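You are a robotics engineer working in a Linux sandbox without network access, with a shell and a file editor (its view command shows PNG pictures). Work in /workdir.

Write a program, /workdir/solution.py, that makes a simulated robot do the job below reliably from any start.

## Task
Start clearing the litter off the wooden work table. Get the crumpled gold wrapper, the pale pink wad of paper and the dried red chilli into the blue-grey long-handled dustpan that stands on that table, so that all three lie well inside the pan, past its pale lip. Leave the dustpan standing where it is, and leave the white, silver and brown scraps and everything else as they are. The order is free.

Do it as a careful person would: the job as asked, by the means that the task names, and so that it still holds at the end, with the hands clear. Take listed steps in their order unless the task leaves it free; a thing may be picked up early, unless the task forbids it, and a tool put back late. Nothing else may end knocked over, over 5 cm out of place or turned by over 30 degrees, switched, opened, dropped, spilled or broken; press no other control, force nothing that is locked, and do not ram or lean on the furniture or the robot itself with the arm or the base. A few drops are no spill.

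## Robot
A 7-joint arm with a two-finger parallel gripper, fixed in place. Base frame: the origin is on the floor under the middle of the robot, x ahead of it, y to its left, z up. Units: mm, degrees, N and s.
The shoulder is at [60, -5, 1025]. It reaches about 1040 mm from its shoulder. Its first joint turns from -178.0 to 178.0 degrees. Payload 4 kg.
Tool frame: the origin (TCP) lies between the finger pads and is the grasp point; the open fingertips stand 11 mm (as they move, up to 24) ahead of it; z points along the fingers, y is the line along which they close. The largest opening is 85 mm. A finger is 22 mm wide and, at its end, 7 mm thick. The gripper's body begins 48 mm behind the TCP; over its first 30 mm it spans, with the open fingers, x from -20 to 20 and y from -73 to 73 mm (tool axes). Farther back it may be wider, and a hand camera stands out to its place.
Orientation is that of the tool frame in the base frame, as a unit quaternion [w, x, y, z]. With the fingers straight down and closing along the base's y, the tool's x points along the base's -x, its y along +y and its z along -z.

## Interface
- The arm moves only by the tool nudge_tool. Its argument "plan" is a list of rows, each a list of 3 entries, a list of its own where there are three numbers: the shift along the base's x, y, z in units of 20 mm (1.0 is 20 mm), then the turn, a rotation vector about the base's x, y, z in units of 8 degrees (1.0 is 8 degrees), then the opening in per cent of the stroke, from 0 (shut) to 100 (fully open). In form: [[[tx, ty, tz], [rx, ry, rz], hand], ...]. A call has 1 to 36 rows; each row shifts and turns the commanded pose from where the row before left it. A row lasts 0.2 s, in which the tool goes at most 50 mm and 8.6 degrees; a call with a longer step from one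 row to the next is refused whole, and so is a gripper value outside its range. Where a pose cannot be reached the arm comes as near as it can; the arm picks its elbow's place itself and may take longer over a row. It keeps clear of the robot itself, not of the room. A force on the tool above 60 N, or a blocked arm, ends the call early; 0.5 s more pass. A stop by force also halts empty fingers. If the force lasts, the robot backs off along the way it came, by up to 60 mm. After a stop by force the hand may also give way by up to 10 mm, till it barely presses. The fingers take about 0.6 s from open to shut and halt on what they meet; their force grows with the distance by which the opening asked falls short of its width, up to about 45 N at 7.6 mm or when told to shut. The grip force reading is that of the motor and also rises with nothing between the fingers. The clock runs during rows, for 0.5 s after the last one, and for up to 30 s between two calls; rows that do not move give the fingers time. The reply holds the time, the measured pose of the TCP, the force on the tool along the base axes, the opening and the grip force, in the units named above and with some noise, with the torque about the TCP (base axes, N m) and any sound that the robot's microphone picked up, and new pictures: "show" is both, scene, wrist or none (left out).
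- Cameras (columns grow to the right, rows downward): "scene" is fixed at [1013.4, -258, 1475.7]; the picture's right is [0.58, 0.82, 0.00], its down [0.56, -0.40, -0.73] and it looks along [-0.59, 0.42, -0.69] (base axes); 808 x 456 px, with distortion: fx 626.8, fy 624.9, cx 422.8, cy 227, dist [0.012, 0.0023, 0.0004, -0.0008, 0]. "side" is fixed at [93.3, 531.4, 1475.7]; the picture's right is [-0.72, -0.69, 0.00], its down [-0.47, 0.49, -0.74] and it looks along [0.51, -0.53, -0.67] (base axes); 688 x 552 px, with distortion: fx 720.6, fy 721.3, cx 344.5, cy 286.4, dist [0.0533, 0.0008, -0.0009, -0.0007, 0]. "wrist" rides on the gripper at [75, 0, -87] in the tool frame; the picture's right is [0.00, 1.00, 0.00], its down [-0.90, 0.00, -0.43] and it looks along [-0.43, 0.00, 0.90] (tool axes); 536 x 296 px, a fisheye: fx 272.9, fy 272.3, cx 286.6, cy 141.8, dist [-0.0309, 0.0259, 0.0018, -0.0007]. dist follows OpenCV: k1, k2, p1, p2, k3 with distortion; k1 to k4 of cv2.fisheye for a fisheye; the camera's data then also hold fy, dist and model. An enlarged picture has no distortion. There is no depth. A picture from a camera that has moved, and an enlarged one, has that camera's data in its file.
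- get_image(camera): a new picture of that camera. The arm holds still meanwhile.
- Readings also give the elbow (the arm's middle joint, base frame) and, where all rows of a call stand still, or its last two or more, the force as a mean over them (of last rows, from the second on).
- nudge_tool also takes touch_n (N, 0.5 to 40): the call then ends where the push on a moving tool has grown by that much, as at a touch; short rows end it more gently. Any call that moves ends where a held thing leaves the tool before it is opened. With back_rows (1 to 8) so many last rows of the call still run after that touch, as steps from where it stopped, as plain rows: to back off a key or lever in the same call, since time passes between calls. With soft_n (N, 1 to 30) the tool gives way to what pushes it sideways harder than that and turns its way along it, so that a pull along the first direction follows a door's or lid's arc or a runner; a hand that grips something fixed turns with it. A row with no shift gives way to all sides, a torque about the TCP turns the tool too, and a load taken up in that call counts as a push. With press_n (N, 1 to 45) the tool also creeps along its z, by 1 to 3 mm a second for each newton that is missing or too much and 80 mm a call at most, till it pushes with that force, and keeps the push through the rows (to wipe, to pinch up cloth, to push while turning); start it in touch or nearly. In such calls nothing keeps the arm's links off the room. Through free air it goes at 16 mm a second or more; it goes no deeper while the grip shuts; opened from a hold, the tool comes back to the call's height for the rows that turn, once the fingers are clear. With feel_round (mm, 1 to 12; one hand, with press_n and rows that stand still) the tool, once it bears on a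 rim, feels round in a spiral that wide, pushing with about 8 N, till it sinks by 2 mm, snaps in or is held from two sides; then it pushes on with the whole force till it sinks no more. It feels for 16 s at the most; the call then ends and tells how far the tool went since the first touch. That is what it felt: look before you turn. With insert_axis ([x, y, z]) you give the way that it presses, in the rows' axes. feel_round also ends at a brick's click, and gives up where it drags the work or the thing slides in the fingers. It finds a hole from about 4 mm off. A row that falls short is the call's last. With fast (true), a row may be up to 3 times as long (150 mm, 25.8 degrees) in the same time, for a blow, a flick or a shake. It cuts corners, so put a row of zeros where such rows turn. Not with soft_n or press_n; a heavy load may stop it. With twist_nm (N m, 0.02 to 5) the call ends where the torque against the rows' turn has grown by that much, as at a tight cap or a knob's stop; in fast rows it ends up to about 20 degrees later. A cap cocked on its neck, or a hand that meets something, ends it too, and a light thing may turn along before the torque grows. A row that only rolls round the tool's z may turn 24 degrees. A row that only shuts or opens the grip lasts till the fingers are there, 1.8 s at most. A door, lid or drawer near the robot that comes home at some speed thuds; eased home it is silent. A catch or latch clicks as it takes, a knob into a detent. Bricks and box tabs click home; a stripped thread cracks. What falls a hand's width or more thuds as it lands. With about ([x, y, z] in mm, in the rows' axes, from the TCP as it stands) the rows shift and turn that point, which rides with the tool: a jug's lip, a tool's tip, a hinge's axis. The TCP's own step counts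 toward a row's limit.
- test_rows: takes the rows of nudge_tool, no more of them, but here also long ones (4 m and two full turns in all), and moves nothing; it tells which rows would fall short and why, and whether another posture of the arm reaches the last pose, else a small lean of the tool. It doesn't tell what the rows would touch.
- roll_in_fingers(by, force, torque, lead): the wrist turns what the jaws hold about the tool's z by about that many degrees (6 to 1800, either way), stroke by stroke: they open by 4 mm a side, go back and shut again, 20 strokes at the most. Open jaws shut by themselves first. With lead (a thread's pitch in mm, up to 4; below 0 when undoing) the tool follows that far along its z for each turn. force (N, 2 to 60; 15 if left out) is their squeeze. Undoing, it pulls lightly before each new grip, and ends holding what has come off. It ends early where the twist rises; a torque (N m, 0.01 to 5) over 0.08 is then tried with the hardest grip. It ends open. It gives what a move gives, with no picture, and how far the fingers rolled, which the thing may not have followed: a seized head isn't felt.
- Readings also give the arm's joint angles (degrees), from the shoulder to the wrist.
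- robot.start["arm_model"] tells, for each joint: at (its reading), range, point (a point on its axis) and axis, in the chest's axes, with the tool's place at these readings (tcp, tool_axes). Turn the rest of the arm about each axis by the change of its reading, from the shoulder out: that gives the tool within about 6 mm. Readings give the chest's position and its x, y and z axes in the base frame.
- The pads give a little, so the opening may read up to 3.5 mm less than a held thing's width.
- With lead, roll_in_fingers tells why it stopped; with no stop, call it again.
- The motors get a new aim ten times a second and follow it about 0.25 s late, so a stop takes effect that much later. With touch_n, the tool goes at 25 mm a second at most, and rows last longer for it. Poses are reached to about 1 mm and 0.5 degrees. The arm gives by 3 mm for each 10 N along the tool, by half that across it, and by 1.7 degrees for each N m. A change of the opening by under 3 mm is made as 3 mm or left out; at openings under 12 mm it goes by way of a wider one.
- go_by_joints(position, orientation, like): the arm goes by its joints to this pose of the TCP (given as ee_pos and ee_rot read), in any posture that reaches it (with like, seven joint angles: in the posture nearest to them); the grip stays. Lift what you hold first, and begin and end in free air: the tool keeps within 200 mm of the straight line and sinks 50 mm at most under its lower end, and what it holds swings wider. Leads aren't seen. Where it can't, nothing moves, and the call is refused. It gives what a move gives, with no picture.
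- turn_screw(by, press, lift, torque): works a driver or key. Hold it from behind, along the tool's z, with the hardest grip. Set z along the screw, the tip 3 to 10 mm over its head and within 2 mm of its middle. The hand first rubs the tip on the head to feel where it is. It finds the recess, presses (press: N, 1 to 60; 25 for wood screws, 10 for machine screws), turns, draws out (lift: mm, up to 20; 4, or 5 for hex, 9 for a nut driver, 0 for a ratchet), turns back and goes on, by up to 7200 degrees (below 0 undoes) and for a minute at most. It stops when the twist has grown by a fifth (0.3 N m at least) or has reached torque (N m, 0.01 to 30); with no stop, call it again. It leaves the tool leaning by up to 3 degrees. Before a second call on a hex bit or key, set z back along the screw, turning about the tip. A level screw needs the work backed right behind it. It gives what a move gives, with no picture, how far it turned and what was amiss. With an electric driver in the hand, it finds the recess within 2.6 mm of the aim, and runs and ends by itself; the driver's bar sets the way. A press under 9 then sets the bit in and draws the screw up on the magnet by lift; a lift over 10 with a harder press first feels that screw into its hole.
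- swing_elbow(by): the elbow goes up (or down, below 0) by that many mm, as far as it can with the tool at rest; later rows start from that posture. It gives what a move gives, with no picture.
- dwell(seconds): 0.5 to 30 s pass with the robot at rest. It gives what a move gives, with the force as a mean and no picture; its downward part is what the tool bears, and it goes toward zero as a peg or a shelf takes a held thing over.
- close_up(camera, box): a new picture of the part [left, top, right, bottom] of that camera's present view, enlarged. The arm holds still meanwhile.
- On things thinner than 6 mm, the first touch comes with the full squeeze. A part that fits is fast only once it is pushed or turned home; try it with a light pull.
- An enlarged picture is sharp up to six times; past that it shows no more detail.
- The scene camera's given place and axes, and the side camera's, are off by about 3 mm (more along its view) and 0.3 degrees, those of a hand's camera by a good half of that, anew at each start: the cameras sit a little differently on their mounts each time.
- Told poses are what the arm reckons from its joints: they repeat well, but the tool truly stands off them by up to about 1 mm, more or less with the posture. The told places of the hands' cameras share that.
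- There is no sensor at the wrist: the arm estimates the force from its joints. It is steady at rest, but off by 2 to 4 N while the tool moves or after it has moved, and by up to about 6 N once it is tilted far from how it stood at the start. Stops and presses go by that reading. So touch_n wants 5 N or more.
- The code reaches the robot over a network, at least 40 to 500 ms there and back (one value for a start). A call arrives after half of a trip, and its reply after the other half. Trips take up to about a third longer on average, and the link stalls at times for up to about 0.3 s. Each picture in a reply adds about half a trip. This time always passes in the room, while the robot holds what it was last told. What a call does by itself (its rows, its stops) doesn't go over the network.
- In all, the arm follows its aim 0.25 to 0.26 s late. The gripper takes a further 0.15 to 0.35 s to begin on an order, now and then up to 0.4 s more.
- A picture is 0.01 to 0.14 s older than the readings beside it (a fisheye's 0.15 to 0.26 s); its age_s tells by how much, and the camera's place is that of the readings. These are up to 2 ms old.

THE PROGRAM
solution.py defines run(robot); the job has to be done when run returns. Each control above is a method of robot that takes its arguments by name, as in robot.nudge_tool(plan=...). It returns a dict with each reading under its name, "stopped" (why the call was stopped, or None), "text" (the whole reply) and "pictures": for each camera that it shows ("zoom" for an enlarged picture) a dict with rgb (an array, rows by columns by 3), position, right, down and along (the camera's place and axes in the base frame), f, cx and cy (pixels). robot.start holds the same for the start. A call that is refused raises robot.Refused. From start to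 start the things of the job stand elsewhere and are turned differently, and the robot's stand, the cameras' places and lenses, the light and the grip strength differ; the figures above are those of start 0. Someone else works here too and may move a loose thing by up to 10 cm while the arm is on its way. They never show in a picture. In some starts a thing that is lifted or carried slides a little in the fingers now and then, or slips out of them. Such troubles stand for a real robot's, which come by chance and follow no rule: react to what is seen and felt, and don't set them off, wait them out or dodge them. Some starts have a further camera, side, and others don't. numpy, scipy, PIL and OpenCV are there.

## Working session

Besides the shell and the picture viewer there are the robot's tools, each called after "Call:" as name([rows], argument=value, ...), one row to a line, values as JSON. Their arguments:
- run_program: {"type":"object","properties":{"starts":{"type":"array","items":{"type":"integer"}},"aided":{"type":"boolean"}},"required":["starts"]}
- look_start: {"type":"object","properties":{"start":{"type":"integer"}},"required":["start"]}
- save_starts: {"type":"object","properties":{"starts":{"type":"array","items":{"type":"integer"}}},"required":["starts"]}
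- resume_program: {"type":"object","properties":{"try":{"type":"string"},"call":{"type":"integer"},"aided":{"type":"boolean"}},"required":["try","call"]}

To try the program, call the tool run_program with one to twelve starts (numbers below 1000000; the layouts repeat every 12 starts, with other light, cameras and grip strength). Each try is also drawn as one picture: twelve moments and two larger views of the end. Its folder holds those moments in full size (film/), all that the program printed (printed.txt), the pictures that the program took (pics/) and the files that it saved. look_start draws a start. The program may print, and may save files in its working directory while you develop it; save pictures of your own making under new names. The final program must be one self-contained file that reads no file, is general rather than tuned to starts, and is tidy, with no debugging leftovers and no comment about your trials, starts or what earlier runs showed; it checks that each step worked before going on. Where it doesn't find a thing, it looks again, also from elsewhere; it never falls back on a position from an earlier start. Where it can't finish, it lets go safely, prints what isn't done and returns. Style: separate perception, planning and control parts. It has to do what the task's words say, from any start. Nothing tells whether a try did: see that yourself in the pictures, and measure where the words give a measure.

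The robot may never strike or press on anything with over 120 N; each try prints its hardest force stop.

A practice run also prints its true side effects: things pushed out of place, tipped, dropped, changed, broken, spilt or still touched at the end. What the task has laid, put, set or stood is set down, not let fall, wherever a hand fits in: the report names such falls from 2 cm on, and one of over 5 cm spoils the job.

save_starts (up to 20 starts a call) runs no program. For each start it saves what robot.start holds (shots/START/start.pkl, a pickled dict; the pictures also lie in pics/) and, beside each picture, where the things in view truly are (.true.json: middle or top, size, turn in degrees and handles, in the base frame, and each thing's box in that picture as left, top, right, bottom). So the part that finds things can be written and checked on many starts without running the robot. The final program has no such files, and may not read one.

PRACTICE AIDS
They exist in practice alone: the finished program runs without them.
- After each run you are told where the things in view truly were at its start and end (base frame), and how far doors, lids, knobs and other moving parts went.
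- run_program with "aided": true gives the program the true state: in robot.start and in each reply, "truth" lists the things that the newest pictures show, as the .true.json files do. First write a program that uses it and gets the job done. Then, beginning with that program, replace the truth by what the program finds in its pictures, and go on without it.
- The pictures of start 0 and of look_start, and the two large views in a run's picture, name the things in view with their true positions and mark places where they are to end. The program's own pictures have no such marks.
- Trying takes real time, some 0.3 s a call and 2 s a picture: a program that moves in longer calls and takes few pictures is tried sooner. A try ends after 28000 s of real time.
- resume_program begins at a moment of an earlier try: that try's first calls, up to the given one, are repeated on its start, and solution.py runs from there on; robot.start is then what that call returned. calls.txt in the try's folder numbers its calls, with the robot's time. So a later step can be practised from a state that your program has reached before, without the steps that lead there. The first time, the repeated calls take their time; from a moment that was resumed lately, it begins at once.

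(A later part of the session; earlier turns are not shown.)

View /workdir/runs/032_start307/film.png

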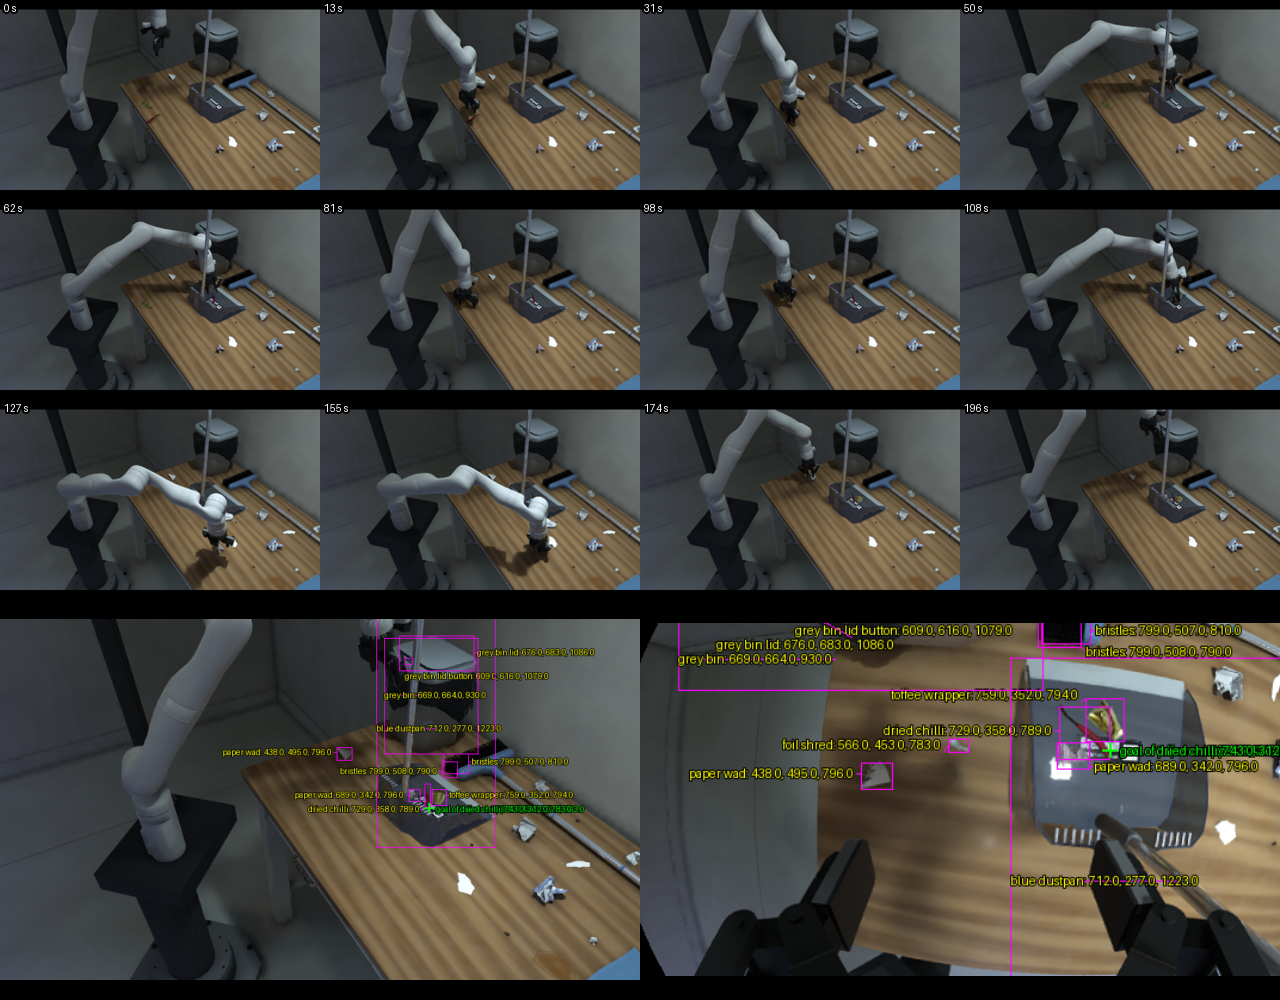

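View /workdir/runs/032_start309/film.png

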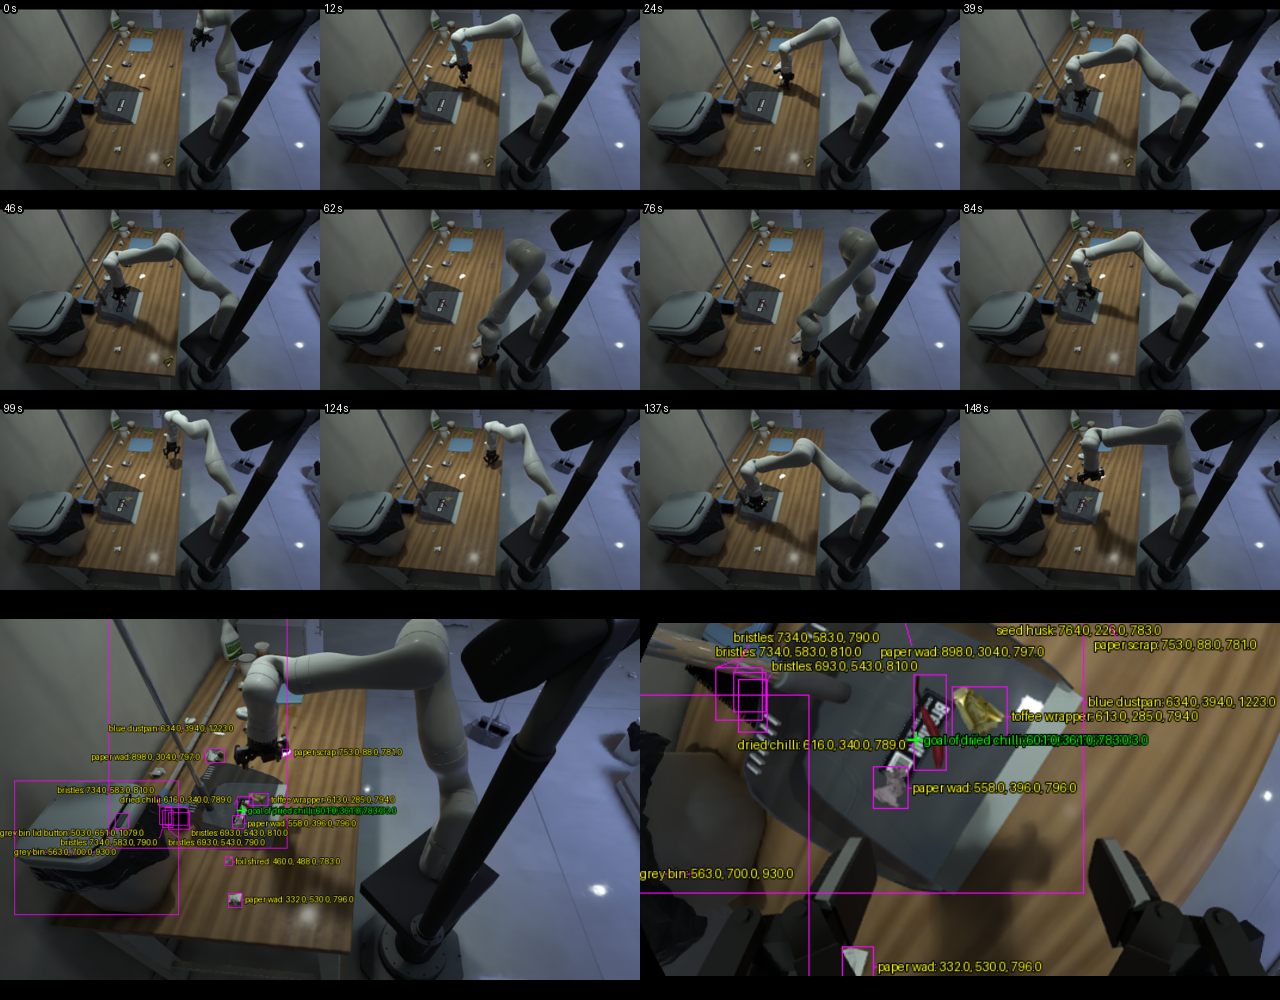

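```bash
cd /workdir && cp solution.py dev/solution_final_032.py && cat src/d_control.py
```

```text
# ======================================================================================
# Control
# ======================================================================================

TOUCH = 7           # N; the push that counts as a touch
SHUT_STEP = 4       # the fingers shut by this much at a time
EMPTY = 4           # shut fingers that are closer than this hold nothing
WELL_INSIDE = 3     # a piece counts as in the pan when all of it lies this far within the floor
PAN_DOUBT = 35      # two cameras may differ by this much on where the pan stands
ATTEMPTS = 7        # for each piece


class Setback(Exception):
    """A step didn't work; the job looks again and makes a new attempt."""


class Driver:
    """Moves the arm and takes the pictures."""

    def __init__(self, robot):
        self.robot = robot
        self.arm = Arm(robot.start)
        self.state = State.read(robot.start, self.arm)
        self.opening = self.state.opening
        self.fixed_cameras = [name for name in robot.start["pictures"] if name != "wrist"]
        wrist, axes = robot.start["pictures"]["wrist"], tool_axes(self.state.pose)
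        self.mount = dict(wrist, position=(wrist["position"] - self.state.pose[:3]) @ axes,
                          **{name: wrist[name] @ axes for name in ("right", "down", "along")})

    def view(self, camera, reply=None):
        reply = reply or self.robot.get_image(camera=camera)
        return View(reply["pictures"][camera], self.state.balls(self.arm))

    def send(self, poses, **options):
        """Goes through these poses, a row to each. Tells why the arm stopped early, if it did."""
        for first in range(0, len(poses), 36):
            chunk = np.array([self.state.pose, *poses[first:first + 36]])
            turns = Rotation.from_matrix(tool_axes(chunk))
            turns = (turns[1:] * turns[:-1].inv()).as_rotvec(degrees=True)
            hand = float(np.clip(100 * self.opening / STROKE, 0, 100))
            rows = [[(shift / 20).tolist(), (turn / 8).tolist(), hand]
                    for shift, turn in zip(np.diff(chunk[:, :3], axis=0), turns)]
            try:
                reply = self.robot.nudge_tool(plan=rows, **options)
            except self.robot.Refused as refusal:
                raise Setback(f"the move was refused: {refusal}") from refusal
            self.state = State.read(reply, self.arm)
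            dbg("   send", round(reply["time"], 1), len(rows), "cmd", round(self.opening, 1), "w", reply["gripper_width"], "f", reply["gripper_force"], self.state.pose.round(), reply["stopped"], list(options))
            if reply["stopped"]:
                return reply["stopped"]
        return None

    def follow(self, path, step=30, opening=None):
        """Follows a path with a gentle start and stop, at up to so many mm to a row."""
        self.opening = self.opening if opening is None else opening
        path = np.array([self.state.pose, *path])
        change = np.diff(path, axis=0)
        rows = np.maximum(norm(change[:, :3]) / step, (abs(change[:, 3]) + norm(change[:, 4:])) / 7.0)
        stations = np.r_[0, np.cumsum(rows + 1e-9)]
        count = int(np.ceil(stations[-1])) + 2
        speeds = np.minimum(1, (np.minimum(np.arange(count), np.arange(count)[::-1]) + 1) / 3)
        wanted = np.cumsum(speeds) / speeds.sum() * stations[-1]
        poses = np.stack([np.interp(wanted, stations, column) for column in path.T], -1)
        stopped = self.send([*poses, poses[-1]])
        if stopped or norm(self.state.pose[:3] - path[-1, :3]) > 8:
            raise Setback(f"the arm didn't get there: {stopped or 'it fell short'}")

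    def feel_for(self, pose, beyond):
        """Goes on along the fingers to the pose and beyond, slowly at the end. Tells whether it touched."""
        distance = norm(pose[:3] - self.state.pose[:3])
        backs = np.r_[np.arange(distance - 5, 9, -5), np.arange(min(8, distance), -beyond, -1.6)]
        return self.send([backed_off(pose, back) for back in backs], touch_n=TOUCH) is not None

    def grip(self, opening):
        self.opening = opening
        self.send([self.state.pose] * 2)

    def shut(self, hold, ground=-np.inf):
        """Shuts the fingers till they squeeze, with their tips above the ground. Tells whether they hold a thing.

        They go step by step: under the full squeeze at once, a crumpled thing may shoot out.
        """
        for _ in range(30):
            if self.opening == 0 or (self.holding and self.state.opening > self.opening + hold.squeeze):
                break
            tips = closing_fingertips(self.state.opening, min(hold.width, self.state.opening - SHUT_STEP))
            rise = ground + 0.8 - lowest(from_tool(self.state.pose, tips))
            if rise > 0.8:
                self.ease_back(rise)
            opening = max(self.opening, self.state.opening - hold.squeeze) - SHUT_STEP
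            self.grip(opening if opening > 12 else 0)
        return self.holding

    def release(self, opening):
        """Opens the fingers without pressing them on the ground, and draws them back."""
        shut, opened = (lowest(from_tool(self.state.pose, fingertips(w))) for w in (self.state.opening, opening))
        self.ease_back(excess(shut - opened) + 1)
        self.grip(opening)
        self.back_off(RETREAT)

    def ease_back(self, distance):
        """Draws back a little, whether or not a thing stays between the fingers."""
        self.send([backed_off(self.state.pose, share * distance) for share in (0.5, 1, 1)])

    def back_off(self, distance):
        self.follow([backed_off(self.state.pose, distance)], step=18)

    @property
    def holding(self):
        return self.state.opening > max(self.opening + 1, EMPTY) and self.state.grip_force > 8

    def unfold(self):
        """Turns the shoulder the right way round, where the arm stands with it bent over backwards."""
        for rise, inward in ((20, 0), (60, 60), (0, 100)):
            if self.state.joints[1] > 0 and abs(self.state.joints[2]) < 100:
                return
            facing = float(self.arm.facing(self.state.pose))
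            twist = float(np.clip(self.state.joints[6], -60, 60))
            pose = np.r_[self.state.pose[:3] + join(-inward * direction(facing), rise), facing + twist, 0, 0]
            x, y, z, w = Rotation.from_matrix(tool_axes(pose)).as_quat()
            try:
                reply = self.robot.go_by_joints(position=pose[:3].tolist(), orientation=[w, x, y, z],
                                                like=[facing, 20, 0, 90, 0, 70, twist])
            except self.robot.Refused:
                continue
            self.state = State.read(reply, self.arm)


class Job:
    """Finds each piece, takes it, sets it down in the pan, and checks the pan at the end."""

    def __init__(self, robot):
        self.driver = Driver(robot)
        self.arm = self.driver.arm
        self.views = {name: self.driver.view(name, robot.start) for name in robot.start["pictures"]}
        self.table_map = TableMap()
        self.pan = None
        self.in_pan = {}        # the balls of each piece that lies well inside it
        self.confirmed = set()  # the pieces that were seen there since the hand last took hold of anything
        self.doubted = []       # kinds and places at which a close look showed nothing
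        self.attempts = dict.fromkeys(LITTER, 0)
        self.holds = {kind: kind.holds for kind in LITTER}
        self.table_doubt = 14   # a touch farther than this above the table is a touch on something else

    @property
    def world(self):
        return World(self.arm, self.pan, self.table_map, self.in_pan.values())

    def run(self):
        self.find_pan()
        self.driver.unfold()
        self.inspect_pan()
        while self.next_piece():
            for kind in iter(self.next_piece, None):
                self.attempts[kind] += 1
                try:
                    self.pick_and_place(kind)
                except Setback as setback:
                    print(f"{kind.name}: {setback}")
                    dbg("SETBACK", kind.name, setback, self.driver.state.pose.round())
                    self.let_go(self.holds[kind][0].free_width)
            self.inspect_pan()

    def next_piece(self):
        """The pieces take turns at two attempts, so that one that has slipped is looked for at once."""
        left = [kind for kind in LITTER if kind not in self.in_pan and self.attempts[kind] < ATTEMPTS]
        return min(left, key=lambda kind: self.attempts[kind] // 2, default=None)

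    # ----- looking -----

    def look(self, camera):
        view = self.views[camera] = self.driver.view(camera)
        if self.pan:
            self.table_map.add(view, self.pan)
        return view

    def find_pan(self):
        """Finds the pan and the table's height, looking from other places if need be."""
        start = self.driver.state.pose
        facing = self.arm.facing(start)
        for swing, twist in ((None, None), (0, 90), (-35, 0), (35, -90), (70, 0), (-70, 0)):
            if swing is not None:
                self.driver.unfold()
                place = self.arm.shoulder[:2] + 360 * direction(facing + swing)
                self.driver.follow([np.r_[place, start[2] + 40, facing + swing + twist, 0, 0]])
                for camera in self.views:
                    self.look(camera)
            self.pan = find_pan([self.views[name] for name in (*self.driver.fixed_cameras, "wrist")])
            if self.pan:
                for view in self.views.values():
                    self.table_map.add(view, self.pan)
                return
        raise Setback("the dustpan wasn't found")

    def look_over(self, points, heights):
        """Takes a picture of these points with the hand's camera."""
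        world = self.world
        self.travel(world, plan_looks(world, self.driver.state, self.driver.mount, points, heights), STROKE)
        return self.look("wrist")

    def look_round(self, place, reach, heights):
        return self.look_over(place + grid([-reach, 0, reach], [-reach, 0, reach], [0]), heights)

    def inspect_pan(self):
        """Measures the pan's place from close by, and sees which pieces lie well inside it."""
        floor = grid(np.arange(-90, 91, 30), np.arange(-75, 76, 30), [10])
        lip = grid([-150, 0, 150], [-145, -110], [0])
        try:
            view = self.look_over(self.pan.to_base(np.r_[floor, lip]), (170, 240, TALL + 40))
        except Setback as setback:
            print(f"looking into the dustpan: {setback}")
            view = self.look("wrist")
        pan, match = fit_pan(view, self.pan, free_height=not any(self.attempts.values()))
        if match > PAN_MATCH or (match > 0.55 and pan.distance_to(self.pan) < PAN_DOUBT):
            self.pan = pan
        dbg("pan", np.round([pan.x, pan.y, pan.table, pan.yaw], 1), round(match, 2))
        self.in_pan = {kind: self.in_pan[kind] for kind in self.confirmed}
        for kind in LITTER:
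            for sighting in find_litter(view, kind, self.pan, Patch(self.pan.x, self.pan.y, 170, 1.5))[:1]:
                dbg("inpan", kind.name, self.pan.local(sighting.centre).round(), round(sighting.quality, 2), round(self.pan.depth_inside(sighting.balls)))
                if sighting.quality > 0.4:
                    self.confirm(sighting)

    def confirm(self, sighting):
        """Notes a piece that the hand's camera shows well inside the pan. Tells whether it does."""
        inside = self.pan.depth_inside(sighting.balls) > WELL_INSIDE
        if inside:
            self.in_pan[sighting.kind] = sighting.balls
            self.confirmed.add(sighting.kind)
        return inside

    def track_pan(self):
        """Checks with a fixed camera that the pan still stands where it did. Tells whether it has moved."""
        for camera in self.driver.fixed_cameras:
            view = self.look(camera)
            pan, match = fit_pan(view, self.pan)
            dbg("track", camera, np.round([pan.x, pan.y, pan.table, pan.yaw], 1), round(match, 2), round(pan.distance_to(self.pan)), False)
            if match > 0.65 and pan.distance_to(self.pan) < PAN_DOUBT:
                return False
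            pan = find_pan([view], self.pan.table) if match else None
            if pan and pan.distance_to(self.pan) > PAN_DOUBT:
                dbg("track", camera, np.round([pan.x, pan.y, pan.table, pan.yaw], 1), round(match, 2), round(pan.distance_to(self.pan)), True)
                self.in_pan = {kind: pan.to_base(join(self.pan.local(balls), balls[:, 2:] - (self.pan.table, 0)))
                               for kind, balls in self.in_pan.items()}
                self.pan = pan
                return True
        return False

    def candidates(self, kind, views):
        """Sightings on the table and within reach, as pairs of merit and sighting, the best first."""
        world = self.world
        found = [sighting for view in views for sighting in find_litter(view, kind, self.pan, workspace(2.5))
                 if world.within_table[world.area.index(sighting.centre)] > -30
                 and norm(sighting.centre - self.arm.shoulder) < 960]

        def merit(sighting):
            support = sum(other.quality for other in found if norm(other.centre - sighting.centre) < 30)
            doubts = sum(k is kind and norm(place - sighting.centre) < 30 for k, place in self.doubted)
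            doubts += world.to_tall[world.area.index(sighting.centre)] < 0
            return (0.7 * sighting.quality + 0.3 * support) * 0.5 ** doubts

        return sorted(((merit(sighting), sighting) for sighting in found), key=lambda pair: -pair[0])

    def locate(self, kind):
        """Finds a piece with the cameras as they stand, else by going over the table high up."""
        self.track_pan()
        found = self.candidates(kind, [self.views[name] for name in self.driver.fixed_cameras[:1]])
        if found and found[0][0] > 0.7:
            return found[0][1]
        found = self.candidates(kind, [self.look(name) for name in self.views])
        for place in search_places(self.world, self.driver.state):
            if found and found[0][0] > 0.45:
                break
            try:
                self.look_round(place, 130, [TALL + 40])
            except Setback:
                continue
            views = [self.views["wrist"], *(self.look(name) for name in self.driver.fixed_cameras)]
            found = sorted(found + self.candidates(kind, views), key=lambda pair: -pair[0])
        if not found or found[0][0] < 0.2:
            self.attempts[kind] += 3
            raise Setback("it is nowhere to be seen")
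        return found[0][1]

    # ----- moving -----

    def travel(self, world, goals, opening, load=(), back=0):
        """Goes to the first of these poses that has a safe route, stopping so far back. Gives its index."""
        for i, goal in enumerate(goals):
            path = plan_route(world, self.driver.state, backed_off(goal, back), opening, load, goal)
            if path is not None:
                dbg("travel", i, np.round(goal), "maxz", path[:, 2].max().round())
                if len(load):
                    self.driver.follow(path, step=20)
                else:
                    self.driver.follow(path, opening=opening)
                return i
        raise Setback("there is no safe way there")

    def pick_and_place(self, kind):
        sighting, neighbours = self.close_in(self.locate(kind))
        if self.confirm(sighting):
            return
        grasp = self.hover(sighting, neighbours)
        self.confirmed.clear()
        ground = self.descend(sighting, grasp)
        try:
            load = self.pick(sighting, grasp.hold, ground)
        except Setback:
            # A hold that fails goes to the back of the list.
            self.holds[kind] = tuple(sorted(self.holds[kind], key=lambda hold: hold is grasp.hold))
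            raise
        self.in_pan[kind] = self.place(load, grasp.hold)

    def hover(self, sighting, neighbours=None):
        """Goes to where a grasp of the piece begins, and gives that grasp."""
        world, kind = self.world, sighting.kind
        grasps = plan_grasps(world, self.driver.state, sighting, neighbours, self.holds[kind])
        if not grasps:
            self.doubted.append((kind, sighting.centre))
            self.look_round(sighting.centre, 130, [TALL + 40])
            raise Setback("there is no room for the hand")
        opening = max(grasp.opening for grasp in grasps)
        return grasps[self.travel(world, [grasp.pose for grasp in grasps], opening, back=HOVER)]

    def look_closely(self, sighting, neighbours):
        """Looks at a piece from where its grasp begins, else from farther off, out of the hand's shadow."""
        kind, area = sighting.kind, Patch(*sighting.centre[:2], 180, 1.2)
        grasp = self.hover(sighting, neighbours)
        view = self.look("wrist")
        found = [one for one in find_litter(view, kind, self.pan, area)
                 if one.quality > 0.5 or norm(one.centre - sighting.centre) < 30]
        if not found:
            dbg("SETBACK second look")
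            view = self.look_round(sighting.centre, 60, (150, 220))
            found = find_litter(view, kind, self.pan, area)
        if not found:
            self.doubted.append((kind, sighting.centre))
            raise Setback("it isn't where it was seen")
        dbg("look", kind.name, found[0].centre.round(1), round(found[0].axis), round(found[0].quality, 2), "shift", round(norm(found[0].centre - sighting.centre), 1), "op", round(grasp.opening), "cost", round(grasp.cost, 1))
        return found[0], find_neighbours(view, found[0], self.pan)

    def close_in(self, sighting):
        """Looks at a piece from close by until two looks agree. Gives it and what lies round it."""
        neighbours, centres = None, []
        for _ in range(5):
            sighting, neighbours = self.look_closely(sighting, neighbours)
            if centres and norm(sighting.centre - centres[-1]) < 9:
                return sighting, neighbours
            centres.append(sighting.centre)
        # A piece that stands on end shows another outline from each side, and its foot lies amid them.
        middle = np.mean(centres[1:], 0)
        if norm(centres[1:] - middle).max() > 30:
            raise Setback("the looks at it don't agree")
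        return sighting.moved_to(middle), None

    def descend(self, sighting, grasp):
        """Feels for the ground beside the piece with the open fingers, and gives its height."""
        driver = self.driver
        if abs(driver.opening - grasp.opening) > 3:
            driver.grip(grasp.opening)
        touched = driver.feel_for(grasp.pose, 22)
        felt = lowest(from_tool(driver.state.pose, fingertips(driver.state.opening)))
        dbg("felt", felt, touched, driver.state.pose.round(1))
        if not touched or felt > self.pan.ground(sighting.centre) + self.table_doubt:
            self.table_doubt += 2
            raise Setback("the fingers didn't come down on the table beside it")
        return felt

    def pick(self, sighting, hold, ground):
        """Shuts the fingers just above the ground and lifts the piece. Gives it as a load in the tool frame."""
        driver = self.driver
        held = driver.shut(hold, ground)
        dbg("grip", driver.state.opening, driver.state.pose.round(1), hold.angle, round(wrap(2 * (driver.state.pose[3] - 90 - sighting.axis)) / 2), round(driver.opening, 1), driver.state.grip_force)
        if not held or driver.state.opening < hold.width / 2:
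            raise Setback("the fingers have only a corner of it" if held else "the fingers shut on nothing")
        higher = ground - self.pan.ground(sighting.centre)
        self.pan = replace(self.pan, table=self.pan.table + higher)
        self.table_doubt = 5
        load = to_tool(driver.state.pose, sighting.balls + (0, 0, higher, 0))
        driver.follow([raised(driver.state.pose, CARRY_HEIGHT)], step=12)
        if not driver.shut(hold):
            raise Setback("it slipped out of the fingers")
        return load

    def place(self, load, hold):
        """Carries the load into the pan, lowers it till it touches and lets go. Gives where it lies."""
        driver = self.driver
        self.look("wrist")  # DBG
        self.track_pan()
        in_the_way = []
        for too_high in (8, 14, 20):    # a touch this far above the floor means that something is in the way
            if not driver.shut(hold):
                raise Setback("it slipped out of the fingers")
            world = World(self.arm, self.pan, self.table_map, [*self.in_pan.values(), *in_the_way])
            width = driver.state.opening
            opening = float(np.clip(width + 15, hold.free_width, STROKE))
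            drops = plan_drops(world, driver.state, load, opening, len(LITTER) - len(self.in_pan) - 1)
            drop = drops[self.travel(world, drops, width, load, back=SKIM_HEIGHT)]
            self.look("wrist")  # DBG
            if self.track_pan() or not driver.shut(hold):
                continue
            driver.feel_for(drop, 10)
            dbg("drop", self.pan.local(drop).round(), (driver.state.pose - drop).round(1), driver.state.opening, driver.state.joints)
            if driver.holding and driver.state.pose[2] < drop[2] + too_high:
                balls = from_tool(driver.state.pose, load)
                driver.release(opening)
                return balls
            in_the_way.append(from_tool(drop, load))
            driver.back_off(norm(backed_off(drop, RETREAT)[:3] - driver.state.pose[:3]))
        raise Setback("it couldn't be set down in the pan")

    def let_go(self, free_width):
        """Sets down whatever the hand holds, right where it is, and lifts the opened hand off the table."""
        driver = self.driver
        try:
            height = lowest(from_tool(driver.state.pose, fingertips(driver.state.opening))) - self.pan.table
            if driver.holding:
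                driver.feel_for(backed_off(driver.state.pose, -height), 10)
                driver.release(min(driver.state.opening + 35, STROKE))
            elif height < CARRY_HEIGHT:
                driver.grip(max(driver.opening, free_width))
                driver.back_off(CARRY_HEIGHT + 15 - height)
        except Setback as setback:
            print(f"while letting go: {setback}")


def run(robot):
    job = Job(robot)
    try:
        job.run()
    except Exception as trouble:    # whatever ends the job early, the hand lets go first
        print(f"Stopped: {trouble}")
        if job.pan:
            job.let_go(STROKE / 2)
    missing = [kind.name for kind in LITTER if kind not in job.confirmed]
    if missing:
        print("Not seen well inside the dustpan: " + ", ".join(missing))
    else:
        print("All three pieces lie well inside the dustpan.")
```

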